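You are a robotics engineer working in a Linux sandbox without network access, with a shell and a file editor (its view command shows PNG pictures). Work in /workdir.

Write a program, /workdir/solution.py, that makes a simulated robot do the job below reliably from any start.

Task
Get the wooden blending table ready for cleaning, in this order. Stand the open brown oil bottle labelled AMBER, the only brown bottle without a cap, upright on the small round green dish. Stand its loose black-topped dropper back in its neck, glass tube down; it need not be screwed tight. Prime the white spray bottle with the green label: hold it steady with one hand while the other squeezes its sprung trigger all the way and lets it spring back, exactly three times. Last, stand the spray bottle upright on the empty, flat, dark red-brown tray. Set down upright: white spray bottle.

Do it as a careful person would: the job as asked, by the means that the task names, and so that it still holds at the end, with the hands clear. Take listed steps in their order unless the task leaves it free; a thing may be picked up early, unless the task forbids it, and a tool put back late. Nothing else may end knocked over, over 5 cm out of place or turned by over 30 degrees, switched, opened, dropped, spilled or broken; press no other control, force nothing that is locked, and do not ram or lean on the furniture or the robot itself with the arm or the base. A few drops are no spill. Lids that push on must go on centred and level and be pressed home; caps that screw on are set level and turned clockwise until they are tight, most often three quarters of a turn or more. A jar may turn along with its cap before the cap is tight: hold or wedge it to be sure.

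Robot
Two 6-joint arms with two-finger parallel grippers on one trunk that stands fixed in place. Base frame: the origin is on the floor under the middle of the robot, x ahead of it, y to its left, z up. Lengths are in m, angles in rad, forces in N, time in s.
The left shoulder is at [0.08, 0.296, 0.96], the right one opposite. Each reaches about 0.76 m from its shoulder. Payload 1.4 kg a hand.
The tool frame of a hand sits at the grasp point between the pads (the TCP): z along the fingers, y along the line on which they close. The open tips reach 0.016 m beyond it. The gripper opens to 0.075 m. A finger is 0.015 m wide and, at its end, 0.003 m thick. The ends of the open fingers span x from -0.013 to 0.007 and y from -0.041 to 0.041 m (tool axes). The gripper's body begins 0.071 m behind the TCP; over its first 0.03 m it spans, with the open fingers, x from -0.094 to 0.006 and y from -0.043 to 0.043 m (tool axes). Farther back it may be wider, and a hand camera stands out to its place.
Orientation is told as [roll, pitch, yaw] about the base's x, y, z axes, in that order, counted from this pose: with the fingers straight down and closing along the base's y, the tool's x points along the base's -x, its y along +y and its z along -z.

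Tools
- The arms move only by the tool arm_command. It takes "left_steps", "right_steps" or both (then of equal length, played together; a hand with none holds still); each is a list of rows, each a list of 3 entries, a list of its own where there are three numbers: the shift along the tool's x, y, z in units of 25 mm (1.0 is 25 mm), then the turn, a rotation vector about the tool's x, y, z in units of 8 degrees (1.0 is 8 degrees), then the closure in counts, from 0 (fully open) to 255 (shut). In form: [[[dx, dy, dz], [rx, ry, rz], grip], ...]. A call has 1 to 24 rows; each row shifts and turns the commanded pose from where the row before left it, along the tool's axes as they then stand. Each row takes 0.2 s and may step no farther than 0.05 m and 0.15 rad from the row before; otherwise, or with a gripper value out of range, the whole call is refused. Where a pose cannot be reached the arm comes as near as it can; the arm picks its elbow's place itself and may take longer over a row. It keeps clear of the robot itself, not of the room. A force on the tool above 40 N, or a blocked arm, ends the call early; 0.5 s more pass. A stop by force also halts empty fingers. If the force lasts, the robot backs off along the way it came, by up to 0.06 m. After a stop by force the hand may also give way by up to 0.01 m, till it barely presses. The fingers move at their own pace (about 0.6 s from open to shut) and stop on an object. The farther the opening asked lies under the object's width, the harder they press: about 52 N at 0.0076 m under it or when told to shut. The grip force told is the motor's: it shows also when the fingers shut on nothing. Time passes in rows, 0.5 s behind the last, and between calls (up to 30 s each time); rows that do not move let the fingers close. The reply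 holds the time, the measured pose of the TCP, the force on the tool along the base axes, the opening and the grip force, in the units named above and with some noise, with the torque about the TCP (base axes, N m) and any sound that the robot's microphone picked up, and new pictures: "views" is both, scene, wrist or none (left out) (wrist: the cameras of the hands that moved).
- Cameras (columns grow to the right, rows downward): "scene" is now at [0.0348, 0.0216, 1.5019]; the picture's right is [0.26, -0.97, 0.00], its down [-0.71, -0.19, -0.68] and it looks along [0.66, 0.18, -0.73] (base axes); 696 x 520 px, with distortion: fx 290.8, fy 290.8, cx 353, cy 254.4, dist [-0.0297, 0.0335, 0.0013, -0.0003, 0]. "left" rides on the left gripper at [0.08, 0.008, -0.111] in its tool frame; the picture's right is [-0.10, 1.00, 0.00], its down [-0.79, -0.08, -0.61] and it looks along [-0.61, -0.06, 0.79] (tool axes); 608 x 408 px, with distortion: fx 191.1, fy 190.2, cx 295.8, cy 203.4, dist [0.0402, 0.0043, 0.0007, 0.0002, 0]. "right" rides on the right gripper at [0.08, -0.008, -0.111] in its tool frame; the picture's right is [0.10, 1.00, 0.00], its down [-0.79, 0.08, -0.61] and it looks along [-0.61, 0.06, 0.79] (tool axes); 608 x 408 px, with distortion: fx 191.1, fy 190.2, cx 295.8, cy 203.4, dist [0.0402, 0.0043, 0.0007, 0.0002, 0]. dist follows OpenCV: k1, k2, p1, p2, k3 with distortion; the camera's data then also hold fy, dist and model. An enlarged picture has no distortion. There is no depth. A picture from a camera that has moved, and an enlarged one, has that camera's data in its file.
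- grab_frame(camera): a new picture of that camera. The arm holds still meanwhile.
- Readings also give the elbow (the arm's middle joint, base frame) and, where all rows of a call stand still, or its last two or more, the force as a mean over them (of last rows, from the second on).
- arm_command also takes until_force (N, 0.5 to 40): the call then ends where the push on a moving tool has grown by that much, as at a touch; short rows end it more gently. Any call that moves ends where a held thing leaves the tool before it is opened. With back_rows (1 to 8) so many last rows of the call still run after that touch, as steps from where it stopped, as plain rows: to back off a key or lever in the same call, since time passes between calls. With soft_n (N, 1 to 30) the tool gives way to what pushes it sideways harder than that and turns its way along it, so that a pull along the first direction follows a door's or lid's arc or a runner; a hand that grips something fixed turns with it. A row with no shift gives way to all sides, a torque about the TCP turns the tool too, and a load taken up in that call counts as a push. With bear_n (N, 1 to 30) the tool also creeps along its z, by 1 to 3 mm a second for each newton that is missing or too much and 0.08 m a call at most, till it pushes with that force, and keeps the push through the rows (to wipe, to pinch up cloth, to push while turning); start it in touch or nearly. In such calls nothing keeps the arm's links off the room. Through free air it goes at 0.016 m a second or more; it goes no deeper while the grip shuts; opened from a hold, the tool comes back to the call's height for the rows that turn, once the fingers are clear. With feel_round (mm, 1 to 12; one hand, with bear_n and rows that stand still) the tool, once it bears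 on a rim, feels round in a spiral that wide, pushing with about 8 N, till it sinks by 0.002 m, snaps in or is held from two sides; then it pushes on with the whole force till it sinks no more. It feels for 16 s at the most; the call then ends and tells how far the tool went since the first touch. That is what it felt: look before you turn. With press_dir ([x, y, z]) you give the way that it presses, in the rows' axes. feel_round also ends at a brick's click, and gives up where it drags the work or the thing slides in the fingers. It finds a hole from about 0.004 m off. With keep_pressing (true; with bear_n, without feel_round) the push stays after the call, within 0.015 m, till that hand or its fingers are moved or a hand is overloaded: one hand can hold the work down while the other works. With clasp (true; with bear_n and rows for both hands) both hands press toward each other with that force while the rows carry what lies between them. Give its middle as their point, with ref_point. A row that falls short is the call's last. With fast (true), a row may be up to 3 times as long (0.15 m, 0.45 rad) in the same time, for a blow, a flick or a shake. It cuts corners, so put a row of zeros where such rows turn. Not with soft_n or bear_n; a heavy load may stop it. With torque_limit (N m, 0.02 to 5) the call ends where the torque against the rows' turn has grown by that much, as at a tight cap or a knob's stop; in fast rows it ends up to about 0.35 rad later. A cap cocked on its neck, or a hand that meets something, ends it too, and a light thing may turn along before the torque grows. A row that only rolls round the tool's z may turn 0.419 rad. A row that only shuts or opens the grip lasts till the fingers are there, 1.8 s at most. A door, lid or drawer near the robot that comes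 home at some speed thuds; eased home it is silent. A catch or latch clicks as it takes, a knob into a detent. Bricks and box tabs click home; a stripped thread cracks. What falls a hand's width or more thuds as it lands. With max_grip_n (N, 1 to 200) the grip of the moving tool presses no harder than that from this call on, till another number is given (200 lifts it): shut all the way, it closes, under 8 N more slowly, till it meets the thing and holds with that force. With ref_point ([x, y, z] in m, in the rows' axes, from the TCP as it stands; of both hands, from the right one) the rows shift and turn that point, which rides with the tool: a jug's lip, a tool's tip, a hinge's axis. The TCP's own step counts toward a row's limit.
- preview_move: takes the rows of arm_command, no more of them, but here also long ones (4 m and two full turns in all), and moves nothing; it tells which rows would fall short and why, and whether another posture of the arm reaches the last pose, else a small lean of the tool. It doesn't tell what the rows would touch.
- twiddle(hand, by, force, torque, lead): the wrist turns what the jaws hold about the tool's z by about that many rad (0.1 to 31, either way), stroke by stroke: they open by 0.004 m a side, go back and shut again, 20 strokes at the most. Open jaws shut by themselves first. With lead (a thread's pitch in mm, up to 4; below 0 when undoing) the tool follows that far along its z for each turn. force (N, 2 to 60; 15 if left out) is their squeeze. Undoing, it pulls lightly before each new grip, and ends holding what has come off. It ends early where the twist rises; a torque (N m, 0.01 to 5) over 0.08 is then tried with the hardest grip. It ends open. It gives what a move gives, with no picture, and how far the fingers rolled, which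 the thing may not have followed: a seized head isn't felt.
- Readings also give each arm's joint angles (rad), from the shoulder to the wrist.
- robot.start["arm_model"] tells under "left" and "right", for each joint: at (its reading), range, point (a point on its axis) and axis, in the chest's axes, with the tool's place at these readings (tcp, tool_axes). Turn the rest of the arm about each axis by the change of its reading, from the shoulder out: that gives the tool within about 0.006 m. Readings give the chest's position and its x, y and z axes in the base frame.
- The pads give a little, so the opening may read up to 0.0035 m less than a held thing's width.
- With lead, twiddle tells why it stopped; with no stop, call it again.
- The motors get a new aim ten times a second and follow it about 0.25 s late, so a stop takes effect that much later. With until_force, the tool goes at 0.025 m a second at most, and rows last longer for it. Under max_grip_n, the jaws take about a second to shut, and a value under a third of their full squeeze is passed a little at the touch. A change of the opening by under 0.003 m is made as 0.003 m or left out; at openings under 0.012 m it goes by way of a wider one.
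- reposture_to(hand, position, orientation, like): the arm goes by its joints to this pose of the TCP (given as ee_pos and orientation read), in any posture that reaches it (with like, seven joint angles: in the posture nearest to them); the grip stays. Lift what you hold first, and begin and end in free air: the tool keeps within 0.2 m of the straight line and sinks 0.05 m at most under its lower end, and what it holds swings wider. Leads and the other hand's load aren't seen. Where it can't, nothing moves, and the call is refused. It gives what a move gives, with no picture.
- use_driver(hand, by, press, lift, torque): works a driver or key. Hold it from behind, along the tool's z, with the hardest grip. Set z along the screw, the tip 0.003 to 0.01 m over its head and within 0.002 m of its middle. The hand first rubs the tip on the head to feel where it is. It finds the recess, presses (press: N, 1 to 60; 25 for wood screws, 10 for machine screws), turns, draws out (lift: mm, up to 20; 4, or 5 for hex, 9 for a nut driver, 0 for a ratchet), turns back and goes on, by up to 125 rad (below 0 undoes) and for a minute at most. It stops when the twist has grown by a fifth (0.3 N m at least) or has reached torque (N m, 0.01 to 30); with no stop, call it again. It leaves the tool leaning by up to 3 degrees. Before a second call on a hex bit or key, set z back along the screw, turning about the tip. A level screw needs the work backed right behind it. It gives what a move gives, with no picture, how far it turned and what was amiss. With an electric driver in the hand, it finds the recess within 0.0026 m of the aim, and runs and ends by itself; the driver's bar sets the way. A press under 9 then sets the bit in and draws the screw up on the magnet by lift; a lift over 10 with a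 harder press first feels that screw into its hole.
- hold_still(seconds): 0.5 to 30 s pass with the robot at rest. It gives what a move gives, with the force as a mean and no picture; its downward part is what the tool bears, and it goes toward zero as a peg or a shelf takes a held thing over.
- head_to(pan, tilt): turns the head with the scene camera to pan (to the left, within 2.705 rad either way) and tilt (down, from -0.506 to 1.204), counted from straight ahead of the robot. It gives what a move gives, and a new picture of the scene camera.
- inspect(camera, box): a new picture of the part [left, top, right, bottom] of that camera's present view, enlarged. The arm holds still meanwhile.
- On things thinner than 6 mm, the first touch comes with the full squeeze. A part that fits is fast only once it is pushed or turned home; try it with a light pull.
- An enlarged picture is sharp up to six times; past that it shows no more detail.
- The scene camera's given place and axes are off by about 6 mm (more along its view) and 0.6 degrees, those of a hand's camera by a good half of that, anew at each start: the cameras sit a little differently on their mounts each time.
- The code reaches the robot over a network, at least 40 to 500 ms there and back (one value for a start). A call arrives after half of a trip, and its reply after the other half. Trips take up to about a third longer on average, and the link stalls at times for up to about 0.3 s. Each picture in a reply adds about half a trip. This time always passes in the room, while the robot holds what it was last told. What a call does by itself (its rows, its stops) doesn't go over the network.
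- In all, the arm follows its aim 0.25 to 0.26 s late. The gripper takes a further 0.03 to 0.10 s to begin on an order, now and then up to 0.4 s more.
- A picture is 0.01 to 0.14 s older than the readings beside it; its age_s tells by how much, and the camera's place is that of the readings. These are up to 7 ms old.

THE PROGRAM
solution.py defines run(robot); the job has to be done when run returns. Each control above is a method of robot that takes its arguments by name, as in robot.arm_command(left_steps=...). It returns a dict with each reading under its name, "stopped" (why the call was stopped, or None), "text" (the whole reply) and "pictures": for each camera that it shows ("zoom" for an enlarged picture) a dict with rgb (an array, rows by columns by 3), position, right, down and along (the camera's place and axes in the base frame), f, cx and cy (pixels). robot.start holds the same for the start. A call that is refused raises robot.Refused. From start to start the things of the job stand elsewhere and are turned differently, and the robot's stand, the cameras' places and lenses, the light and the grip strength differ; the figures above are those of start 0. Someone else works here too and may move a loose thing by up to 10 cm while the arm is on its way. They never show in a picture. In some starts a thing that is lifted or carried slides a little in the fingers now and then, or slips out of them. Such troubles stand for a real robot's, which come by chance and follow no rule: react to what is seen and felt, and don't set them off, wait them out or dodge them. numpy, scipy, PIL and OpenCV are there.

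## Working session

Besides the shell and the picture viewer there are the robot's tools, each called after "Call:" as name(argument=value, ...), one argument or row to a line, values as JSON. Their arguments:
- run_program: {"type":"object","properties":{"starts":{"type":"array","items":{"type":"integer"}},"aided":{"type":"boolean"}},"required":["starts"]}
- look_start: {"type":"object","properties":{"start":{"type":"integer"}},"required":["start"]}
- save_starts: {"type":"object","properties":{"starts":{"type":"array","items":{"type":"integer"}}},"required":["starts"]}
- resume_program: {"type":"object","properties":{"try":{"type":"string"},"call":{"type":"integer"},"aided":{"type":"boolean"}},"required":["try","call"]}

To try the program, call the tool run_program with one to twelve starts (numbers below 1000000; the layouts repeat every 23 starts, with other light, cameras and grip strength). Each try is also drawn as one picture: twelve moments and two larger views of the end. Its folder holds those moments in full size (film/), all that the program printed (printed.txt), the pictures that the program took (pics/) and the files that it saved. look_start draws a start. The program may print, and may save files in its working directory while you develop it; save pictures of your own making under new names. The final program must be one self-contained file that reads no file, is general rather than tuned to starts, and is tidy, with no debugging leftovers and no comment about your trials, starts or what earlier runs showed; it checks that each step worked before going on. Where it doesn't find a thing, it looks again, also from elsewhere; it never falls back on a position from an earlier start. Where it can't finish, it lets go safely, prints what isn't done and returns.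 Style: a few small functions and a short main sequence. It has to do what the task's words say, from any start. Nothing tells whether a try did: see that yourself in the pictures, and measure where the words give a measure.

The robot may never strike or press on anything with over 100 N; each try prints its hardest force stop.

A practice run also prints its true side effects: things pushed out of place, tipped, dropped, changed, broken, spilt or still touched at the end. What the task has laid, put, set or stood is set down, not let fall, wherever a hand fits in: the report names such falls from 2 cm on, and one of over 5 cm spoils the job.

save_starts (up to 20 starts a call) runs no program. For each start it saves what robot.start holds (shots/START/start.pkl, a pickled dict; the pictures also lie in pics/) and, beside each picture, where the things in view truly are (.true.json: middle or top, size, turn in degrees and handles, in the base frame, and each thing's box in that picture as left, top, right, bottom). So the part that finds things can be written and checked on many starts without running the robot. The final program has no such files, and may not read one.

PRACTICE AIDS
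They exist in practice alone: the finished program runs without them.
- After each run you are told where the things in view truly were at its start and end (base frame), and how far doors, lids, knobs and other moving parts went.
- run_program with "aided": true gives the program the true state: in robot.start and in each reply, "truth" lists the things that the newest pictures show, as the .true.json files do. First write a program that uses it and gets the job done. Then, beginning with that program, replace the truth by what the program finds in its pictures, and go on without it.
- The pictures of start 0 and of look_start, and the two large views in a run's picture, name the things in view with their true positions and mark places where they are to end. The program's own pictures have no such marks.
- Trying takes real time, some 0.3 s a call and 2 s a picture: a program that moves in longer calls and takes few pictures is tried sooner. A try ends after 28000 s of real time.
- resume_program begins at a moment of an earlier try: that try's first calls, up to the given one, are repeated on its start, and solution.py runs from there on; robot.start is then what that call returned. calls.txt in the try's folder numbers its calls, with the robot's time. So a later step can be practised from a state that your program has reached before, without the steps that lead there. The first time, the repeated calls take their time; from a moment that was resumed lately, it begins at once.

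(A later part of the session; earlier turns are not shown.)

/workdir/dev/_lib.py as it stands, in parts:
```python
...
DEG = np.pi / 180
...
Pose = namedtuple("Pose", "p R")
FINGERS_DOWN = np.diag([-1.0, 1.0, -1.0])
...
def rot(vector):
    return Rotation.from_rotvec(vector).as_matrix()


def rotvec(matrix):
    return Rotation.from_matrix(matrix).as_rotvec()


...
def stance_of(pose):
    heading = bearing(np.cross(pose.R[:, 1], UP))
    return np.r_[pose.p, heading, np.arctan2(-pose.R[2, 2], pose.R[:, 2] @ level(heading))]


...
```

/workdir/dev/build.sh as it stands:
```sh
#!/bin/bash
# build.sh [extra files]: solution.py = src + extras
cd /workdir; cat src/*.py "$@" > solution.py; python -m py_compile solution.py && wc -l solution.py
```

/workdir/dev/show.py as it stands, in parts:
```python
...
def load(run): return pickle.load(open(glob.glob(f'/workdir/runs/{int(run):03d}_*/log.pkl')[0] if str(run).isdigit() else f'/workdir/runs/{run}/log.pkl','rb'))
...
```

```bash
cd /workdir && cat src/80_main.py dev/hook.py dev/res.py dev/p.sh dev/show.py dev/redo.py dev/ed.py dev/data.py
```

```text
# ---------------------------------------------------------------- choosing where things go

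def seats(bench, target):
    """The poses in which a thing may stand on or in its target, and what each costs."""
    askew = np.tile(np.arange(-15, 16, 5), 2) * DEG if target == "tray" else 0 * AROUND
    turns = askew + np.repeat([0, np.pi], 7) if target == "tray" else AROUND
    foot, axes = bench.things[target]
    return [Pose(foot + SEAT[target] * UP, axes @ rot(UP * turn)) for turn in turns], 3 * np.abs(askew)


def hidden_place(bench):
    """A point of the table that the spray bottle hides from the head."""
    return bench.things["spray"].p * [1.4, 1.4, 1]


def shadow(bench):
    """A block for whatever may stand behind the spray bottle, as long as a thing is missing."""
    if len(bench.things) == len(SHAPES) or "spray" not in bench.things:
        return []
    foot = bench.things["spray"].p
    return [(*(foot + 0.28 * level(bearing(foot)))[:2], bearing(foot), 0.17, 0.02, 0.02, TABLE, TABLE + 0.11)]


def free_spots(bench, kind):
    """Poses on the bare table, well away from its edge and from the other things."""
    blocks, radius = bench.blocks(kind) + shadow(bench), 0.075 if kind == "spray" else 0.05
    points = [(x, y) for x in np.arange(bench.edge + 0.07, 0.62, 0.03) for y in np.arange(-0.24, 0.25, 0.03)
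              if gaps(np.array([(x, y, TABLE + z, radius) for z in (-0.02, 0.05)]), blocks).min() > 0]
    return [standing(point, yaw) for point in points for yaw in YAWS.get(kind, AROUND)]


def plan_move(bench, kind, goals, costs, target=None):
    onto = blocks_of(target, bench.things[target]) if target else []
    blocks = bench.blocks(kind, target) + (shadow(bench) if kind == "spray" else [])
    return plan_carry(bench.arms, kind, bench.things[kind], goals, costs, blocks, onto)


def onward_merits(bench, poses):
    """For each pose of the spray bottle, how well it can be taken from there to the tray."""
    blocks, best = bench.blocks("spray", "tray"), np.full(len(poses), -np.inf)
    for arm in bench.arms:
        for grasp in GRASPS["spray"]:
            put = put_merits(arm, "spray", grasp, seats(bench, "tray")[0], blocks).max()
            if put > -np.inf:
                best = np.maximum(best, put + put_merits(arm, "spray", grasp, poses, blocks) - grasp.cost)
    return best


def nearness(poses, a, b):
    """For each pose, 1 if it stands on the line from a to b, down to 0 at some distance from it."""
    points, way = np.array([pose.p - a for pose in poses])[:, :2], (b - a)[:2]
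    share = (points @ way / (way @ way + 1e-9)).clip(0, 1)
    return ramp(np.linalg.norm(points - share[:, None] * way, axis=1), 0.24, 0.06)


# ---------------------------------------------------------------- the steps

def new_seat(load, target):
    """Find the target again and choose a seat on it that suits the grasp, or None."""
    bench = load.bench
    bench.survey([target])
    if target not in bench.seen:
        load.carry_over(load.source, target)
        bench.survey([target])
    if target not in bench.things:
        return None
    goals, costs = seats(bench, target)
    merits = put_merits(load.arm, load.kind, load.grasp, goals, bench.blocks(target)) - costs
    return goals[merits.argmax()] if merits.max() > -np.inf else None


def carry(bench, plan, target=None):
    """Take a thing to its goal; if that can't be done, put it back."""
    if not plan:
        raise Setback("there is no way to reach and carry the thing")
    arm, kind, grasp, goal = plan
    take_hold(bench, arm, kind, grasp)
    load = Load(bench, arm, kind, grasp)
    for attempt in range(7):
        try:
            load.lift()
            if attempt and target:
                goal = new_seat(load, target)
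            if not goal or attempt > 3:
                goal, target = load.source, None
            load.set_down(goal, target)
            break
        except Setback as trouble:
            print(trouble)
            if not load.held:
                raise Setback(f"the {kind} is no longer in the hand") from None
    if target == "bottle":
        settle(bench, arm, grasp_stance(grasp, goal))
    let_go(bench, arm, grasp)


def clear_away(bench):
    """Stand the spray bottle where it neither hides nor hinders the other things."""
    bench.clearings += 1
    spots = free_spots(bench, "spray")
    bottle, dish, dropper = (bench.things[kind].p if kind in bench.things else hidden_place(bench)
                             for kind in ("bottle", "dish", "dropper"))
    lines = [(0 * UP, bottle), (0 * UP, dish), (0 * UP, dropper), (bottle, dish), (dropper, dish)]
    costs = 8 * np.max([nearness(spots, *line) for line in lines], 0)
    costs += 8 * np.array([apart(spot, bench.things["spray"]) < 0.06 for spot in spots])
    costs -= 0.3 * priming_merits(bench.arms, spots, bench.blocks("spray"))[0].clip(-1)
    carry(bench, plan_move(bench, "spray", spots, costs))


def restand_spray(bench):
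    """Stand the spray bottle where both hands can prime it and from where it can go to the tray."""
    spots = free_spots(bench, "spray")
    merits = np.array([-2 * apart(spot, bench.things["spray"]) for spot in spots])
    if bench.strokes < 3:
        merits += priming_merits(bench.arms, spots, bench.blocks("spray"))[0]
    keep = np.argsort(-merits)[:400 if bench.strokes < 3 else None]
    spots, merits = [spots[k] for k in keep], merits[keep]
    if "tray" in bench.things:
        merits += 0.5 * onward_merits(bench, spots).clip(-4)
    carry(bench, plan_move(bench, "spray", spots, -merits))


def search(bench, kind):
    """Look for a thing with the hands' cameras."""
    for arm in bench.arms:
        for heading in (-30 * DEG * np.sign(arm.base[1]), 0):
            travel(bench, arm, np.r_[arm.base + 0.24 * level(heading) + 0.19 * UP, heading, 40 * DEG])
            found = bench.find(bench.cameras[arm], bench.cameras[arm].look(), kind)
            travel(bench, arm, arm.home)
            if found:
                return
    raise Setback(f"the {kind} is not to be seen")


def bring(bench, kind, target):
    """Put a thing onto or into its target, or else do what must come before that."""
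    missing = [other for other in (SHAPES if kind == "bottle" else (kind, target)) if other not in bench.things]
    may_clear = kind != "spray" and "spray" in bench.things and bench.clearings < 2
    if missing and may_clear and not bench.clearings:
        return clear_away(bench)
    for other in missing:
        search(bench, other)
    plan = plan_move(bench, kind, *seats(bench, target), target)
    if plan:
        carry(bench, plan, target)
    elif may_clear:
        clear_away(bench)
    elif kind == "spray":
        restand_spray(bench)
    else:
        spots = free_spots(bench, kind)
        costs = np.array([10 * (abs(spot.p[1]) + apart(spot, bench.things[target])) for spot in spots])
        carry(bench, plan_move(bench, kind, spots, costs))


def seat_dropper(bench):
    if not placed(bench, "dropper", "bottle"):
        return bring(bench, "dropper", "bottle")
    goals, blocks = seats(bench, "bottle")[0], bench.blocks("dropper", "bottle")
    luck, grasp = np.random.default_rng(), GRASPS["dropper"][72]
    merits = np.array([put_merits(arm, "dropper", grasp, goals, blocks) + 2 * luck.random(len(goals)) for arm in bench.arms])
    if merits.max() == -np.inf:
        raise Setback("the dropper is out of reach")
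    side, k = np.unravel_index(merits.argmax(), merits.shape)
    arm, stance = bench.arms[side], grasp_stance(grasp, goals[k])
    close_in(bench, arm, "bottle", grasp, raised(stance, 0.004))
    settle(bench, arm, stance)
    let_go(bench, arm, grasp)


def prime(bench):
    """One hand holds the body while the other pinches the trigger against the collar and lets it spring back."""
    if "spray" not in bench.things:
        search(bench, "spray")
    (merit_here,), (way,) = priming_merits(bench.arms, [bench.things["spray"]], bench.blocks("spray"))
    if merit_here < 1.5:
        return restand_spray(bench)
    holder, hold, squeezer, pinch = way
    take_hold(bench, holder, "spray", hold)
    close_in(bench, squeezer, "spray", pinch, grasp_stance(pinch, bench.things["spray"]))
    while bench.strokes < 3:
        squeezer.jaws(0, pinch.force)
        if abs(squeezer.width - pinch.width) > 0.007:
            raise Setback("the fingers did not get the trigger")
        bench.strokes += 1
        squeezer.jaws(OPEN)
    let_go(bench, squeezer, pinch)
    let_go(bench, holder, hold)


def placed(bench, kind, target):
    """Whether a thing stood on or in its target when both were last seen."""
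    if kind in bench.things and target in bench.things:
        local = within(bench.things[target], bench.things[kind])
        base = place(local, SHAPES["spray"][0][1][:48])
        bench.placed[kind] = (np.abs(base[:, :2]) < [0.069, 0.049]).all() if target == "tray" else np.hypot(*local.p[:2]) < 0.014
    return bench.placed.get(kind, False)


def withdraw(bench):
    """Open the hands, the higher one first, and take them clear of the table."""
    for arm in sorted(bench.arms, key=lambda arm: -arm.pose.p[2]):
        for _ in range(2):
            try:
                if np.linalg.norm(arm.pose.p - arm.home[:3]) > 0.06:
                    let_go(bench, arm, BODY[0])
                break
            except Setback as trouble:
                print(trouble)


TURNS = 16
STEPS = [
    ("stand the bottle on the dish", lambda b: placed(b, "bottle", "dish"), lambda b: bring(b, "bottle", "dish")),
    ("stand the dropper in the neck", lambda b: placed(b, "dropper", "bottle") and b.seated, seat_dropper),
    ("prime the spray bottle", lambda b: b.strokes == 3, prime),
    ("stand the spray bottle on the tray", lambda b: placed(b, "spray", "tray"), lambda b: bring(b, "spray", "tray")),
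]


def run(robot):
    bench = Bench(robot)
    for arm in bench.arms:
        leave_start(arm)
    for turns_left in range(TURNS, -1, -1):
        bench.survey()
        to_do = [(name, act) for name, done, act in STEPS if not done(bench)]
        if not to_do or not turns_left:
            break
        try:
            to_do[0][1](bench)
        except Setback as trouble:
            print(trouble)
            withdraw(bench)
    print("Not done: " + "; ".join(name for name, _ in to_do) if to_do else "Done.")


# ================= DEV HOOK
import pickle, time as _time
np.set_printoptions(precision=3, suppress=True, linewidth=170)
LOG = []; TRUTH = {}; _KEY = {'dropper bottle':'bottle','card dish':'dish','dropper cap':'dropper','trigger bottle of glass cleaner':'spray','card tray':'tray'}
_HALF = dict(bottle=.0465, dish=.005, dropper=.055, spray=.135, tray=.006)
class Spy:
    def __init__(s, robot): s.robot = robot; s.start = robot.start; s.Refused = robot.Refused; s.n = 0; s.t = 0; s.note(robot.start)
    def note(s, r):
        s.t = r.get('time_s', s.t)
        if r.get('pictures'):
            new = {}
            for t in r.get('truth', []) or []:
                k = 'trigger' if t['name'] == 'spray bottle trigger' else _KEY.get(t['name'])
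                if k: new.setdefault(k, []).append(t)
            TRUTH.update(new)
            for P in r['pictures'].values(): P['call'] = s.n
    def __getattr__(s, name):
        def call(**k):
            r = getattr(s.robot, name)(**k); s.n += 1; s.note(r)
            if name == 'arm_command':
                side = 'left' if 'left_steps' in k else 'right'
                LOG.append(dict(what='cmd', n=s.n, side=side, rows=k.get(side+'_steps'), r={a:b for a,b in r.items() if a not in ('pictures','truth')}))
                if r['stopped'] or 'sound' in r['text'].lower() or 'thud' in r['text'].lower(): print(f'  #{s.n} TEXT', [l for l in r['text'].split('\n') if 'sound' in l.lower() or 'stop' in l.lower() or 'thud' in l.lower()], r['stopped'])
            return r
        return call
def true_of(k, p):
    return min(TRUTH.get(k) or [dict(centre=[np.nan]*3, yaw=0, tilt=0)], key=lambda t: np.linalg.norm(np.array(t['centre'])-p))
def off(k, pose):
    t = true_of(k, pose.p)
    return f"-true {((place(pose, _HALF[k]*UP)-t['centre'])*1000).round(1)} lean {lean(pose)/DEG:.1f}/{t['tilt']}" + (f" yaw {yaw_of(pose)/DEG:.0f}/{t['yaw']%360-180:.0f}" if k in YAWS else '')
def say(*a): print(f'#{SPY.n} t{SPY.t:.0f}', *a, flush=True)
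_vinit = View.__init__
def _v(self, picture, turn=np.eye(3), shift=np.zeros(3)):
    _vinit(self, picture, turn, shift); self.args = (picture, turn, shift)
View.__init__ = _v
_sinit = Sight.__init__
def _s(self, view, wood, covers=()):
    _sinit(self, view, wood, covers); self.args = (view.args, wood, list(covers))
Sight.__init__ = _s
def _plain(p): return None if p is None else (p.p, p.R)
_locate = locate; _fit = fit; _DEPTH = [0]
def _kind(shape): return next((k for k, v in SHAPES.items() if v is shape), '?')
def locate(sight, kind, guess, reach, **k):
    _DEPTH[0] += 1; pose, q = _locate(sight, kind, guess, reach, **k); _DEPTH[0] -= 1
    LOG.append(dict(what='locate', n=SPY.n, sights=[sight.args], kind=kind, guess=_plain(guess), reach=reach, k=k, pose=_plain(pose), q=q, truth=dict(TRUTH)))
    say(f'  locate {kind} q{q:.2f} -guess', ((pose.p-guess.p)*1000).round(1), off(kind, pose))
    return pose, q
def fit(sights, shape, guess, spread, start=None, lines=()):
    pose, q = _fit(sights, shape, guess, spread, start, lines)
    if not _DEPTH[0]:
        kind = _kind(shape)
        LOG.append(dict(what='fit', n=SPY.n, sights=[s.args for s in sights], kind=kind, guess=_plain(guess), spread=spread, start=_plain(start), lines=[(s.args, l) for s, l in lines], pose=_plain(pose), q=q, truth=dict(TRUTH)))
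        say(f'  fit {kind} q{q:.2f} -guess', ((pose.p-guess.p)*1000).round(1), off(kind, pose))
    return pose, q
_lower = Load.lower
def _l(self, goal):
    say('lower from', ((self.pose.p-goal.p)*1000).round(1))
    try: _lower(self, goal)
    finally: say('lowered to', ((self.pose.p-goal.p)*1000).round(1))
Load.lower = _l
_jaws = Arm.jaws
def _j(self, opening, force=30):
    _jaws(self, opening, force)
    if force == PINCHES[0].force or getattr(self, 'pinched', 0):
        self.pinched = force == PINCHES[0].force
        if 'truth' in self.robot.start:
            self.robot.grab_frame(camera=self.side); t = true_of('spray', self.pose.p)
            say('PINCH', self.width, TRUTH.get('trigger', [{}])[0].get('now'), t['centre'], t['tilt'], t['yaw'])
    if opening == 0: say('shut', self.side, self.width, self.reply[self.side+'_gripper_force'], 'shift', (self.shift*1000).round(1), 'turn', (rotvec(self.turn)/DEG).round(1))
Arm.jaws = _j
_tube = tube_line
def tube_line(sight, pose, reach):
    r = _tube(sight, pose, reach); d = ((r[1]-sight.view.pixels(place(pose, r[0])))*r[2]).sum(1)
    say('  tube px', d[[0,-1]].round(1), 'sure', r[3].mean().round(2)); return r
_sight = Load.sight
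def _ls(self, target, reach):
    _sight(self, target, reach)
    if target:
        a, b = true_of(self.kind, self.pose.p), true_of(target, self.pose.p)
        est = place(self.pose, _HALF[self.kind]*UP) - self.bench.things[target].p - _HALF[target]*UP
        say('REL est', (est*1000).round(1), 'err', ((est-np.array(a['centre'])+b['centre'])*1000).round(1))
Load.sight = _ls
_carry = carry
def carry(bench, plan, target=None):
    if plan: say('PLAN', plan.kind, '->', target, plan.arm.side, f'z{plan.grasp.height} p{plan.grasp.pitch/DEG:.0f} h{(yaw_of(bench.things[plan.kind])+plan.grasp.heading)/DEG:.0f}->{(yaw_of(plan.goal)+plan.grasp.heading)/DEG:.0f}', bench.things[plan.kind].p[:2], plan.goal.p[:2])
    _carry(bench, plan, target)
_survey = Bench.survey
def _sv(self, *a):
    _survey(self, *a); say('SURVEY', 'unseen', [k for k in SHAPES if k not in self.seen], 'gone', [k for k in SHAPES if k not in self.things], 'edge', round(self.edge, 3), 'clutter', len(self.clutter))
    LOG.append(dict(what='state', n=SPY.n, things={k: _plain(p) for k, p in self.things.items()}, clutter=self.clutter, edge=self.edge, truth=dict(TRUTH)))
Bench.survey = _sv
_cd = collar_down
def collar_down(bench, arm):
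    r = _cd(bench, arm); p = bench.things['bottle'].p; a, b = true_of('dropper', p), true_of('bottle', p)
    say('COLLAR', r, 'true', ((np.array(a['centre']) - b['centre']) * 1000).round(), a['tilt'], b['tilt']); return r
_si = sight_in
def sight_in(bench, arm, kind, reach):
    _si(bench, arm, kind, reach)
    if reach > .02: say('HAND', arm.side, 'shift', (arm.shift*1000).round(1), 'turn', (rotvec(arm.turn)/DEG).round(1))
_init = Setback.__init__
def _sb(self, *a):
    _init(self, *a); say('SETBACK', *a)
Setback.__init__ = _sb
_run = run
def run(robot):
    global SPY
    SPY = Spy(robot)
    try: _run(SPY)
    except Exception:
        import traceback; print(traceback.format_exc()[-900:])
    finally:
        print(' ' * 1500)
        pickle.dump(LOG, open('log.pkl', 'wb'))
TURNS = 9


# resume support: take the finished steps from the truth
_binit = Bench.__init__
def _b(self, robot):
    _binit(self, robot)
    robot.grab_frame(camera='scene')
    d = np.array(TRUTH['dish'][0]['centre']); b = true_of('bottle', d); c = true_of('dropper', d)
    if np.linalg.norm((b['centre'] - d)[:2]) < .02:
        self.things['bottle'] = Pose(np.array(b['centre']) - .0465 * UP, np.eye(3))
        if np.linalg.norm((c['centre'] - d)[:2]) < .02:
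            self.things['dropper'] = shifted(self.things['bottle'], .02 * UP); self.seated = c['tilt'] < 4
Bench.__init__ = _b
def leave_start(arm): pass
#!/bin/bash
# p.sh RUN [pattern]: key lines of a run's logs
D='PLAN|SETBACK|COLLAR|PINCH|HAND|lowered|unseen \[.[a-z]|Done|Not done|Error|line |TEXT'
for d in /workdir/runs/$(printf %03d $1)_*; do echo "== $d"; grep -E "${2:-$D}" $d/printed.txt | cut -c1-170; done
"""show.py run call [call...] : overlays of logged fits"""
from data import *
def load(run): return pickle.load(open(glob.glob(f'/workdir/runs/{int(run):03d}_*/log.pkl')[0] if str(run).isdigit() else f'/workdir/runs/{run}/log.pkl','rb'))
def sight(a): return Sight(View(*a[0]),a[1],a[2])
def pic(e):
    out=[]
    for a in e['sights']:
        S=sight(a); im=np.ascontiguousarray(S.view.rgb[...,::-1]).copy()
        cs,_=cv2.findContours(1-S.free,cv2.RETR_LIST,cv2.CHAIN_APPROX_SIMPLE); cv2.drawContours(im,cs,-1,(255,128,0),1)
        if 'pose' in e and e['kind'] in SHAPES: im=draw(S,SHAPES[e['kind']],Pose(*e['pose']),im)
        cv2.putText(im,f"{e['n']} {e.get('kind',e.get('name'))} {e.get('q',0):.2f}",(5,20),0,.6,(255,255,255),2); out.append(im)
    return out
if __name__=='__main__':
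    L=load(sys.argv[1]); ns=[int(v) for v in sys.argv[2:]]
    ims=[i for e in L if e['n'] in ns and 'sights' in e for i in pic(e)]
    mont(ims,'/workdir/view/a.png',2 if len(ims)<5 else 3,.85 if len(ims)<5 else .68)
"""redo.py RUN [kind] [calls...]: rerun logged locates with the present code"""
from show import *
import time
ims=[]; ns=[int(v) for v in sys.argv[3:]]
for e in load(sys.argv[1]):
    if e['what']=='locate' and e['kind']==sys.argv[2] and (e['n'] in ns if ns else e['k'].get('up')):
        S=sight(e['sights'][0]); g=Pose(*e['guess']); t=time.time(); P,q=locate(S,e['kind'],g,e['reach'],**e['k'])
        print(e['n'],f"q {e['q']:.2f}->{q:.2f}",((e['pose'][0]-g.p)*1000).round(1),((P.p-g.p)*1000).round(1),f'yaw {(yaw_of(P)-yaw_of(g))/DEG:.1f} {time.time()-t:.1f}s')
        im=draw(S,SHAPES[e['kind']],P); cv2.putText(im,f"{e['n']} {q:.2f}",(5,20),0,.6,(255,255,255),2); ims.append(im)
mont(ims[:9],'/workdir/view/a.png',3,.7)
def sub(f,*pairs):
    f='/workdir/'+f; s=open(f).read()
    for a,b in zip(pairs[::2],pairs[1::2]):
        assert a in s,(f,a); s=s.replace(a,b)
    open(f,'w').write(s)
def cut(f,a,b,new):
    f='/workdir/'+f; s=open(f).read(); i=s.index(a); j=s.index(b,i) if b else len(s); open(f,'w').write(s[:i]+new+s[j:])
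import pickle,json,sys,glob,numpy as np
sys.path.insert(0,'/workdir/dev')
np.set_printoptions(precision=3,suppress=True,linewidth=170)
from mont import mont
def lib():
    src=''.join(open(f).read() for f in sorted(glob.glob('/workdir/src/*.py')))
    open('/workdir/dev/_lib.py','w').write(src)
lib()
from _lib import *
DROP={3:(.52,.45),9:(.52,.4),13:(.47,.5)}
KEY={'dropper bottle':'amber','card dish':'dish','dropper cap':'dropper','trigger bottle of glass cleaner':'spray','card tray':'tray'}
def truth(things,s=None):
    T={}
    for t in things:
        k=KEY.get(t['name'])
        if k and k not in T and not (k=='dropper' and t['centre'][2]>1.0): T[k]=(np.array([*t['centre'][:2],TABLE]),(t['yaw']+180)*DEG)
    if 'dropper' not in T and s is not None: T['dropper']=(np.array([*DROP[s%23],TABLE]),0)
    return T
def shot(s):
    d=pickle.load(open(f'/workdir/shots/{s}/start.pkl','rb'))
    return d,truth(json.load(open(f'/workdir/shots/{s}/pics/000_scene.true.json'))['things'],s)
def draw(sight,shape,pose,im=None,col=None):
    im=np.ascontiguousarray(sight.view.rgb[...,::-1]).copy() if im is None else im
    if col is None:
        local,hit,n,sure=edges(sight,shape,pose,2)
        for p,s in zip(sight.view.pixels(place(pose,local)),sure): cv2.circle(im,tuple(np.round(p).astype(int)),1,(0,255,0) if s>.5 else (0,0,255),-1)
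    else:
        for _,_,px,_ in outline(sight.view,shape,pose):
            for p in px: cv2.circle(im,tuple(np.round(p).astype(int)),1,col,-1)
    return im
```

```bash
cd /workdir && dev/build.sh dev/hook.py dev/res.py
```

```text
1419 solution.py
```

Call:
resume_program(
  try="016_start11",
  call=101,
  aided=true,
)

```text
start 11: the program ran to its end; ended at 410 s after 258 calls; force stops 0; side effects: spray tipped; spray on the floor; spray was dropped, not set down; picture: runs/018_start11/film.png
truly, at the start (base frame, m): dropper bottle middle [0.644, 0.179, 0.977], turned -80.0 degrees; card dish middle [0.455, 0.234, 0.935], turned -131.0 degrees; dropper cap middle [0.57, 0.3, 0.985], turned -90.0 degrees; trigger bottle of glass cleaner middle [0.562, 0.023, 1.065], turned 103.0 degrees; spray bottle trigger middle [0.57, -0.013, 1.155], turned to -0.0 degrees (shut 0.0, open 20.0); card tray middle [0.473, -0.235, 0.936], turned 3.0 degrees; dropper bottle middle [0.712, 0.257, 0.977], turned -43.0 degrees; dropper bottle middle [0.718, 0.306, 0.977], turned -133.0 degrees; dropper bottle middle [0.718, 0.359, 0.977], turned 72.0 degrees; dropper bottle middle [0.677, 0.501, 0.977], turned -126.0 degrees; dropper cap middle [0.712, 0.257, 1.004], turned -43.0 degrees; dropper cap middle [0.718, 0.306, 1.004], turned -133.0 degrees; dropper cap middle [0.718, 0.359, 1.004], turned 72.0 degrees; dropper cap middle [0.677, 0.501, 1.004], turned -126.0 degrees
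truly, at the end (base frame, m): dropper bottle middle [0.456, 0.233, 0.981], turned -90.0 degrees; card dish middle [0.455, 0.234, 0.935], turned -131.0 degrees; dropper cap middle [0.456, 0.233, 1.01], turned -109.0 degrees; card tray middle [0.473, -0.235, 0.936], turned 3.0 degrees
truly, parts that move: spray bottle trigger turns from 0 (shut) to 20 (open) degrees: -0 at the start, -0 to 20 on the way, -0 at the end
ge 0.38 clutter 23
#240 t386   locate spray q0.06 -guess [-1.5 33.4 -0. ] -true [ 624.5  355.4 1038. ] lean 0.0/91 yaw 78/138
#241 t386   locate spray q0.10 -guess [-34.3  90.4  -0. ] -true [ 619.7  368.4 1038. ] lean 0.0/91 yaw 78/138
#245 t393   locate spray q0.11 -guess [36.  26.2  0. ] -true [ 830.  1316.2 1038. ] lean 0.0/91 yaw 27/138
#252 t406 SETBACK the spray is not to be seen
the spray is not to be seen
#254 t407   locate spray q0.21 -guess [ 66.5 -40.5  -0. ] -true [ 964.5  245.5 1038. ] lean 0.0/91 yaw -38/138
#255 t407   locate dropper q0.70 -guess [4.4 2.  0. ] -true [-1.3 -1.8 -0.5] lean 0.0/0
#256 t407   locate bottle q0.66 -guess [4.2 1.9 0. ] -true [-1.8 -2.1  0.2] lean 0.0/0
#257 t407   locate dish q0.80 -guess [4.2 1.8 0. ] -true [-1.3 -2.3 -0. ] lean 0.0/0
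#258 t407   locate tray q0.60 -guess [3.8 0.  0. ] -true [-6.2 -0.8  0.5] lean 0.1/0 yaw 3/-177
#258 t407 SURVEY unseen ['spray'] gone ['spray'] edge 0.38 clutter 23
Not done: stand the spray bottle on the tray
```

```bash
cd /workdir && sed -n 1,75p runs/018_start11/printed.txt | cut -c1-170
```

```text
#3 t103   locate spray q0.81 -guess [ -3.7 -12.1  -0.1] -true [-5.7  0.8 -0.1] lean 0.0/0 yaw -76/-77
#4 t103   locate dropper q0.66 -guess [-3.2 -2.1  0. ] -true [-3.2 -2.1 -0.5] lean 0.0/0
#5 t103   locate bottle q0.64 -guess [-3.6 -2.2  0. ] -true [-3.6 -2.2  0. ] lean 0.0/0
#6 t103   locate dish q0.02 -guess [0. 0. 0.] -true [ 401. -202.    0.] lean 0.0/0
#7 t103   locate dish q0.78 -guess [16.   7.9 -0. ] -true [-3.  -2.1 -0. ] lean 0.0/0
#8 t103   locate tray q0.65 -guess [-11.    5.1   0. ] -true [-4.   0.1  0. ] lean 0.0/0 yaw 3/-177
#8 t103 SURVEY unseen [] gone [] edge 0.38 clutter 22
#8 t103 PLAN spray -> None left z0.188 p0 h-1->-60 [0.556 0.024] [ 0.45 -0.03]
#12 t114   locate spray q0.81 -guess [-0.2 -0.1 -0.1] -true [-6.   0.7 -0.1] lean 0.0/0 yaw -76/-77
#14 t114   locate spray q0.60 -guess [23.5  3.2  0.2] -true [17.8  4.   0.2] lean 0.0/0 yaw -76/-77
#14 t114 HAND left shift [-23.5  -3.2  -0.2] turn [ 0.1 -2.  -0.2]
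#17 t116   locate spray q0.47 -guess [-2.5 -0.1 -2.5] -true [-8.3  0.7 -2.6] lean 0.0/0 yaw -76/-77
#19 t121 shut left 0.0315 26.3 shift [-21.   -3.1   2.3] turn [ 0.3 -2.1 -0. ]
#27 t132   locate spray q0.57 -guess [ 9.1  2.9 -0.1] -true [ 1.9  1.5 -1.8] lean 0.2/2 yaw -140/-135
#27 t132   fit spray q0.82 -guess [ 7.1 -3.4 -0.1] -true [-1.1  0.3 -1.9] lean 2.0/2 yaw -135/-135
#34 t137   locate spray q0.73 -guess [0.8 1.1 0. ] -true [-0.8  0.8 -1.6] lean 0.3/0 yaw -135/-135
#34 t137   fit spray q0.83 -guess [0.8 1.  0. ] -true [-0.9  0.8 -1.6] lean 0.3/0 yaw -135/-135
#34 t137 lower from [ 0.5  0.9 18.4]
#39 t142 lowered to [ 1.1 -0.9  0. ]
#44 t152   locate spray q0.77 -guess [ 7.1  7.8 -0.1] -true [-2.8 -0.1 -0.1] lean 0.0/0 yaw -135/-134
#45 t152   locate dropper q0.69 -guess [-0.9 -1.1  0. ] -true [-4.1 -3.2 -0.5] lean 0.0/0
#46 t152   locate bottle q0.65 -guess [-0.9 -1.   0. ] -true [-4.4 -3.2  0. ] lean 0.0/0
#47 t152   locate dish q0.78 -guess [-1.  -1.3 -0. ] -true [-4.  -3.4 -0. ] lean 0.0/0
#48 t152   locate tray q0.60 -guess [-4.7 -1.   0. ] -true [-8.7 -0.9  0.1] lean 0.0/0 yaw 3/-177
#48 t152 SURVEY unseen [] gone [] edge 0.38 clutter 23
#51 t159   locate spray q0.76 -guess [-0.  -0.1 -0. ] -true [-2.8 -0.2 -0.1] lean 0.1/0 yaw -135/-134
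#53 t159   locate spray q0.52 -guess [10.   3.   2.2] -true [7.1 2.8 2.1] lean 0.0/0 yaw -135/-134
#53 t159 HAND right shift [-10.   -3.   -2.2] turn [-0.5 -0.9 -1.1]
#57 t162   locate spray q0.54 -guess [ 2.   2.1 -0.9] -true [-0.8  2.  -0.9] lean 0.1/0 yaw -135/-134
#63 t170 shut right 0.0566 27.4 shift [-12.   -5.1  -1.3] turn [-0.7 -0.9 -1.2]
#67 t177   locate spray q0.77 -guess [ 0.8 -0.5 -0.1] -true [-3.1  0.4 -0.1] lean 0.1/0 yaw -135/-134
#69 t177   locate spray q0.63 -guess [ 1.6 -8.   0.1] -true [-2.2 -7.1  0. ] lean 0.0/0 yaw -135/-134
#69 t177 HAND left shift [-22.6   4.9   2.2] turn [ 0.1 -2.1  1.8]
#72 t179   locate spray q0.62 -guess [ 0.3 -0.   0.6] -true [-3.5  0.8  0.5] lean 0.0/0 yaw -135/-134
#76 t184 PINCH 0.0522 20.0 [0.469, -0.031, 1.066] 2 43.0
#76 t184 shut left 0.0522 52.6 shift [-22.9   4.9   1.6] turn [ 0.  -2.2  1.8]
#78 t186 PINCH 0.075 -0.0 [0.471, -0.03, 1.066] 3 43.0
#80 t188 PINCH 0.052 20.0 [0.469, -0.03, 1.066] 2 43.0
#80 t188 shut left 0.052 53.6 shift [-22.9   4.9   1.6] turn [ 0.  -2.2  1.8]
#82 t189 PINCH 0.0747 -0.0 [0.47, -0.029, 1.066] 2 43.0
#84 t191 PINCH 0.0517 20.0 [0.469, -0.03, 1.065] 1 43.0
#84 t191 shut left 0.0517 53.7 shift [-22.9   4.9   1.6] turn [ 0.  -2.2  1.8]
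#86 t192 PINCH 0.0745 -0.0 [0.47, -0.029, 1.066] 2 43.0
#95 t210   locate spray q0.77 -guess [ 3.7 -6.7 -0.1] -true [-5.2  0.2 -0.1] lean 0.1/0 yaw -137/-136
#96 t210   locate dropper q0.66 -guess [-2.6 -0.   0. ] -true [-6.7 -3.2 -0.5] lean 0.0/0
#97 t210   locate bottle q0.66 -guess [-2.6  0.1  0. ] -true [-7.  -3.2  0. ] lean 0.0/0
#98 t210   locate dish q0.79 -guess [-2.6  0.1 -0. ] -true [-6.7 -3.3 -0. ] lean 0.0/0
#99 t210   locate tray q0.65 -guess [-1.9  1.4  0.1] -true [-10.6   0.4   0.1] lean 0.0/0 yaw 3/-177
#99 t210 SURVEY unseen [] gone [] edge 0.38 clutter 23
#99 t210 PLAN spray -> tray right z0.065 p20 h43->3 [ 0.461 -0.029] [ 0.462 -0.235]
#102 t217   locate spray q0.76 -guess [-0.  -0.2 -0. ] -true [-5.2  0.1 -0.2] lean 0.1/0 yaw -137/-136
#104 t217   locate spray q0.54 -guess [ 0.5 -2.   0.9] -true [-4.7 -1.8  0.7] lean 0.1/0 yaw -137/-136
#104 t217 HAND right shift [-12.5  -3.1  -2.2] turn [-0.6 -1.  -1. ]
#107 t219   locate spray q0.50 -guess [ 0.3 -1.1  0.1] -true [-4.9 -0.9  0. ] lean 0.1/0 yaw -137/-136
#110 t225 shut right 0.0564 26.9 shift [-12.7  -2.   -2.3] turn [-0.8 -1.  -1.2]
#117 t235   locate tray q0.37 -guess [-0.3 -0.3  0. ] -true [-10.9   0.2   0.1] lean 0.0/0 yaw 3/-177
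#119 t235   locate spray q0.52 -guess [-10.5   2.4  -0.1] -true [-9.8  0.1 -2.7] lean 6.1/7 yaw -176/-176
#119 t235   fit spray q0.84 -guess [5.7 2.7 0.9] -true [-3.5  0.2 -1.8] lean 6.6/7 yaw -176/-176
#119 t235 REL est [  1.1   5.7 138. ] err [ 7.1 -0.3 -2. ]
#124 t239   locate spray q0.70 -guess [-0.7 -1.9 -0.1] -true [-3.6  0.1 -0.9] lean 0.2/1 yaw -177/-177
#124 t239   fit spray q0.82 -guess [ 0.1 -1.7  0. ] -true [-3.3  0.1 -0.8] lean 0.3/1 yaw -177/-177
#124 t239 REL est [ -0.7  -1.3 152.1] err [ 7.3 -0.3 -0.9]
#124 t239 lower from [-0.2 -1.7 19.1]
#129 t244 lowered to [-0.1  1.3  0. ]
#131 t244   locate spray q0.70 -guess [1.4 4.6 0. ] -true [-2.9 -0.6 -2.4] lean 0.5/1 yaw -176/-176
#131 t244   fit spray q0.84 -guess [ 0.7  4.4 -0. ] -true [-3.2 -0.7 -2.5] lean 0.3/1 yaw -176/-176
#131 t244 REL est [  0.4   0.9 133.4] err [ 7.4 -1.1 -2.6]
#137 t254   locate spray q0.06 -guess [ 63.4 -40.6  -0. ] -true [ 287.8  140.8 -130.9] lean 0.0/23 yaw -74/153
#138 t254   locate spray q0.21 -guess [ 63.9 -37.   -0.1] -true [ 657.9  -42.  -135.1] lean 0.0/23 yaw -39/153
#139 t254   locate dropper q0.69 -guess [3.4 1.4 0. ] -true [-3.3 -1.8 -0.5] lean 0.0/0
#140 t254   locate bottle q0.66 -guess [3.4 1.4 0. ] -true [-3.6 -1.8  0.1] lean 0.0/0
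#141 t254   locate dish q0.78 -guess [ 3.3  1.3 -0. ] -true [-3.3 -2.  -0. ] lean 0.0/0
#142 t254   locate tray q0.62 -guess [2.4 0.  0.1] -true [-8.2  0.5  0.2] lean 0.0/0 yaw 3/-177
#142 t254 SURVEY unseen ['spray'] gone ['spray'] edge 0.38 clutter 23
#148 t265   locate spray q0.13 -guess [43.  30.7 -0. ] -true [ 534.  1030.7 -136. ] lean 0.0/23 yaw 28/153
```

View /workdir/runs/018_start11/film.png

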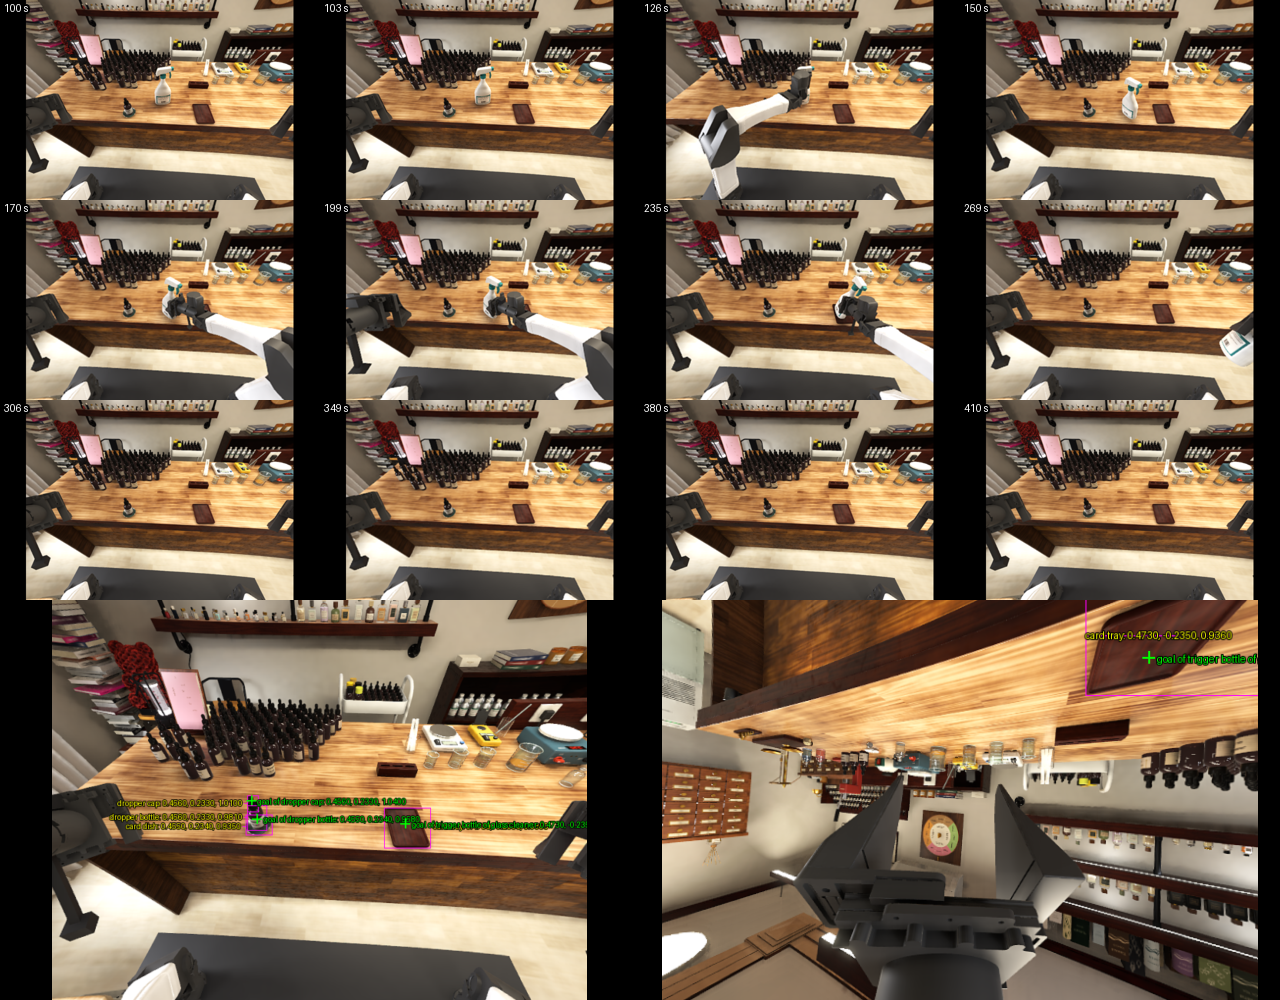

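```bash
cd /workdir && cat dev/v4.py; python dev/v4.py 18 124 137; sed -n 225,242p runs/018_start11/calls.txt | cut -c1-200
```

```text
from show import *
for e in load(sys.argv[1]):
    if e['what']=='cmd' and int(sys.argv[2])<=e['n']<=int(sys.argv[3]):
        r=e['r']; s=e['side']; R=Rotation.from_euler('xyz',r[s+'_orientation']).as_matrix()@FINGERS_DOWN; st=stance_of(Pose(np.array(r[s+'_ee_pos']),R))
        print(e['n'],s,len(e['rows']),f"t{r['time_s']:.1f}",st[:3],(st[3:]/DEG).round(1),'F',r[s+'_force'],'w',r[s+'_width'],r['stopped'],np.array(r[s+'_joint angles']))
125 right 3 t240.7 [ 0.469 -0.234  1.019] [ 1.4 23. ] F [-0.6, -0.4, -1.5] w 0.0564 None [ 0.223 -0.195  0.     2.267 -0.091  1.752  0.08 ]
126 right 1 t241.5 [ 0.466 -0.234  1.015] [ 1.3 23.8] F [1.9, -0.1, -6.0] w 0.0564 None [ 0.227 -0.197  0.     2.274 -0.084  1.758  0.086]
127 right 1 t242.5 [ 0.465 -0.235  1.011] [ 1.5 24.3] F [1.7, 0.2, -5.5] w 0.0564 None [ 0.225 -0.195  0.     2.283 -0.084  1.752  0.08 ]
128 right 1 t243.3 [ 0.463 -0.234  1.004] [ 1.5 24.5] F [1.1, 0.4, -5.8] w 0.0564 None [ 0.227 -0.195  0.     2.307 -0.105  1.754  0.082]
129 right 1 t244.3 [ 0.464 -0.234  1.003] [ 1.7 23.5] F [-1.2, -1.6, -6.3] w 0.0564 None [ 0.225 -0.195  0.     2.323 -0.14   1.749  0.084]
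132 right 1 t245.8 [ 0.476 -0.232  1.026] [ 1.7 17.9] F [0.0, 0.1, -6.9] w 0.075 None [ 0.222 -0.197  0.     2.321 -0.236  1.747  0.082]
133 right 11 t248.7 [ 0.372 -0.237  1.05 ] [ 2.  21.2] F [3.0, 0.7, -6.3] w 0.075 None [ 0.342 -0.635  0.     2.419  0.175  1.871  0.08 ]
134 right 6 t251.4 [ 0.256 -0.289  1.09 ] [-6.  27.4] F [0.9, 2.2, -8.4] w 0.075 None [ 0.354 -0.991  0.     2.222  0.866  1.981  0.215]
135 right 6 t253.2 [ 0.234 -0.395  1.156] [-33.3  41.1] F [1.3, 2.7, -11.1] w 0.075 None [-0.618 -0.632  0.     1.684  1.241  1.454  0.077]
225 239.2 s inspect
226 240.7 s arm_command
227 241.5 s arm_command
228 242.5 s arm_command
229 243.3 s arm_command
230 244.3 s arm_command
231 244.4 s grab_frame
232 244.6 s inspect
233 245.8 s arm_command
234 248.7 s arm_command
235 251.4 s arm_command
236 253.2 s arm_command
237 254.3 s head_to
238 254.6 s inspect
239 255.4 s inspect
240 256.3 s inspect
241 256.5 s inspect
242 256.9 s inspect
```

```bash
cd /workdir && cat > dev/v8.py <<'E'
"""v8.py RUN a b side: command minus reading, relative to call a"""
from show import *
a,b,side=int(sys.argv[2]),int(sys.argv[3]),sys.argv[4]; C=None
for e in load(sys.argv[1]):
    if e['what']=='cmd' and a<=e['n']<=b and e['side']==side:
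        r=e['r']; R=Rotation.from_euler('xyz',r[side+'_orientation']).as_matrix()@FINGERS_DOWN; P=Pose(np.array(r[side+'_ee_pos']),R)
        if C is None: C=P
        else:
            for d,w,g in e['rows']: C=Pose(C.p+C.R@np.array(d)*.025,C.R@rot(np.array(w)*8*DEG))
        st=stance_of(P)
        print(e['n'],len(e['rows']),st[:3],(st[3:]/DEG).round(1),'slack',((C.p-P.p)*1000).round(1),(rotvec(P.R.T@C.R)/DEG).round(1),'F',r[side+'_force'],r[side+'_width'])
E
python dev/v8.py 18 109 134 right; python dev/v8.py 18 18 42 left; python - <<'E'
import sys; sys.path.insert(0,'/workdir/dev')
from show import *
L=load(17)
seen=set()
for e in L:
    if e['what']=='cmd':
        for l in e['r']['text'].split('\n'):
            k=''.join(c for c in l if c.isalpha())[:40]
            if k not in seen: seen.add(k); print(e['n'],l[:200])
E
```

```text
109 1 [ 0.467 -0.038  0.995] [41.6 20.6] slack [0. 0. 0.] [0. 0. 0.] F [-3.2, -3.9, -2.0] 0.075
110 1 [ 0.466 -0.036  0.995] [42.2 20.5] slack [ 0.5 -2.  -0.3] [ 0.7  0.1 -0.2] F [-2.1, -1.4, 0.5] 0.0564
111 3 [ 0.464 -0.038  0.997] [41.8 23.6] slack [ 2.2  0.4 23.6] [ 0.5 -3.  -0.8] F [0.3, 0.4, -5.1] 0.0564
112 3 [ 0.46  -0.04   0.999] [41.7 24.7] slack [ 8.1  4.9 46. ] [ 0.3 -7.1 -1.6] F [4.1, 2.6, -5.6] 0.0564
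113 3 [ 0.46  -0.042  1.   ] [41.5 24.7] slack [11.4  9.3 68.4] [ -0.  -11.4  -2.7] F [4.1, 2.7, -5.6] 0.0564
114 3 [ 0.457 -0.04   1.004] [41.9 24.3] slack [15.7 11.5 86.5] [  0.1 -15.2  -3.7] F [0.6, 0.1, -10.7] 0.0564
115 3 [ 0.465 -0.037  1.018] [42.  21.3] slack [13.3 10.8 91.8] [  0.1 -16.   -4.1] F [0.8, 0.6, -5.8] 0.0564
116 16 [ 0.468 -0.224  1.008] [ 2.8 20.5] slack [15.8 -0.3 76.9] [ -1.8 -14.4   1.5] F [6.5, 2.8, -5.5] 0.0564
120 4 [ 0.458 -0.239  1.015] [ 0.9 23.8] slack [19.5  1.7 80.3] [ -0.9 -14.6   1.7] F [-2.1, -0.7, -12.6] 0.0564
121 1 [ 0.462 -0.238  1.027] [ 1.2 22.7] slack [20.   3.  75.6] [ -0.7 -13.8   1.7] F [1.8, 0.7, -7.6] 0.0564
122 1 [ 0.464 -0.236  1.022] [ 1.4 23.7] slack [22.   3.4 75.9] [ -0.7 -14.    1.9] F [-5.1, -1.4, -10.4] 0.0564
125 3 [ 0.469 -0.234  1.019] [ 1.4 23. ] slack [20.2  3.6 65.9] [ -0.7 -13.1   1.8] F [-0.6, -0.4, -1.5] 0.0564
126 1 [ 0.466 -0.234  1.015] [ 1.3 23.8] slack [18.7  2.5 66.4] [ -0.9 -13.    1.8] F [1.9, -0.1, -6.0] 0.0564
127 1 [ 0.465 -0.235  1.011] [ 1.5 24.3] slack [18.7  2.3 66.5] [ -0.8 -13.4   2. ] F [1.7, 0.2, -5.5] 0.0564
128 1 [ 0.463 -0.234  1.004] [ 1.5 24.5] slack [20.8  2.  69.8] [ -0.9 -14.1   2.2] F [1.1, 0.4, -5.8] 0.0564
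129 1 [ 0.464 -0.234  1.003] [ 1.7 23.5] slack [22.   1.1 68.2] [ -0.7 -13.7   2.1] F [-1.2, -1.6, -6.3] 0.0564
132 1 [ 0.476 -0.232  1.026] [ 1.7 17.9] slack [ 9.2 -0.6 46. ] [-0.3 -8.   1. ] F [0.0, 0.1, -6.9] 0.075
133 11 [ 0.372 -0.237  1.05 ] [ 2.  21.2] slack [12.2  2.  57.7] [ -0.3 -11.3   3. ] F [3.0, 0.7, -6.3] 0.075
134 6 [ 0.256 -0.289  1.09 ] [-6.  27.4] slack [12.7  0.1 49. ] [ -1.1 -10.1   4.4] F [0.9, 2.2, -8.4] 0.075
18 9 [0.572 0.029 1.109] [-1.2  1.9] slack [0. 0. 0.] [0. 0. 0.] F [-7.2, 5.1, -3.6] 0.0559
19 1 [0.573 0.028 1.107] [-1.1  2.4] slack [-0.9  0.6  1.8] [ 0.1 -0.5 -0.1] F [-4.5, 2.5, 0.3] 0.0315
20 3 [0.572 0.028 1.109] [-1.4  5.3] slack [-0.4  1.  26. ] [-0.1 -3.3 -1.5] F [-5.0, 3.0, -2.7] 0.0315
21 3 [0.573 0.026 1.111] [-1.6  5.8] slack [-0.7  2.9 48.9] [-0.5 -6.7 -3.4] F [-3.8, 3.7, -6.6] 0.0315
22 3 [0.573 0.028 1.111] [-1.6  5.6] slack [-4.1  5.1 70.8] [-0.8 -9.9 -5.9] F [3.0, -3.3, -1.4] 0.0315
23 3 [0.573 0.03  1.113] [-0.8  5.2] slack [-8.3  6.2 91.1] [ -0.3 -12.7  -8.7] F [3.0, -1.7, -6.3] 0.0315
24 3 [0.573 0.03  1.127] [-1.  3.] slack [-11.8   7.2  97.3] [ -0.1 -13.4  -9.6] F [2.9, -2.4, -8.5] 0.0315
25 24 [ 0.469 -0.02   1.124] [-59.    1.4] slack [-11.2   4.7  92.5] [  0.5 -14.5   8.7] F [3.2, -3.1, -5.6] 0.0315
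28 2 [ 0.462 -0.023  1.124] [-59.2   3.3] slack [-9.9  2.6 99.1] [ -0.2 -14.5   8.5] F [-0.2, 1.5, -11.0] 0.0315
29 1 [ 0.464 -0.025  1.138] [-59.1   2.5] slack [-10.3   2.7  92.7] [ -0.3 -13.7   7.9] F [-1.3, 1.8, -11.9] 0.0315
30 1 [ 0.463 -0.026  1.136] [-59.    3.1] slack [-6.5  1.2 88.3] [ -0.3 -13.5   7.6] F [-3.5, 3.0, -10.0] 0.0315
31 1 [ 0.464 -0.026  1.134] [-58.9   3.3] slack [-4.3  0.3 85.8] [ -0.2 -13.6   7.7] F [-4.1, 2.5, -8.4] 0.0315
32 1 [ 0.465 -0.027  1.131] [-59.    3.6] slack [-3.9  0.4 86.1] [ -0.3 -13.9   7.9] F [-3.4, 1.7, -7.7] 0.0315
35 3 [ 0.468 -0.029  1.126] [-58.9   2.7] slack [-4.9  0.2 78.4] [ -0.  -13.2   7.6] F [0.7, -0.4, -2.2] 0.0315
36 1 [ 0.466 -0.029  1.121] [-59.    3.1] slack [-6.4  0.8 80.2] [  0.1 -12.9   7.6] F [2.7, -1.7, -5.1] 0.0315
37 1 [ 0.465 -0.029  1.117] [-59.1   3.6] slack [-6.9  1.2 80.7] [  0.1 -13.1   7.5] F [2.2, -1.5, -5.7] 0.0315
38 1 [ 0.464 -0.028  1.111] [-59.1   3.8] slack [-6.1  1.2 83.3] [  0.1 -13.5   7.7] F [-1.9, 1.5, -7.1] 0.0315
39 1 [ 0.464 -0.028  1.111] [-58.9   3.2] slack [-5.6  1.3 80.4] [  0.3 -13.3   7.5] F [4.7, -1.0, -3.5] 0.0315
40 1 [ 0.466 -0.03   1.13 ] [-59.5  -1. ] slack [-7.2  3.3 60.9] [-0.1 -9.1  5.7] F [2.9, -1.9, -6.1] 0.0552
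41 9 [0.422 0.044 1.177] [-59.2  -9.9] slack [-5.7  1.8  1.1] [ 0.1 -0.1  0. ] F [3.5, -1.4, 2.2] 0.0554
42 21 [0.25  0.4   1.143] [31.5 41. ] slack [-5.4  0.4  2.3] [-0.1 -0.2 -0.3] F [1.5, -2.2, 0.3] 0.0554Traceback (most recent call last):
  File "<stdin>", line 7, in <module>
KeyError: 'text'
```

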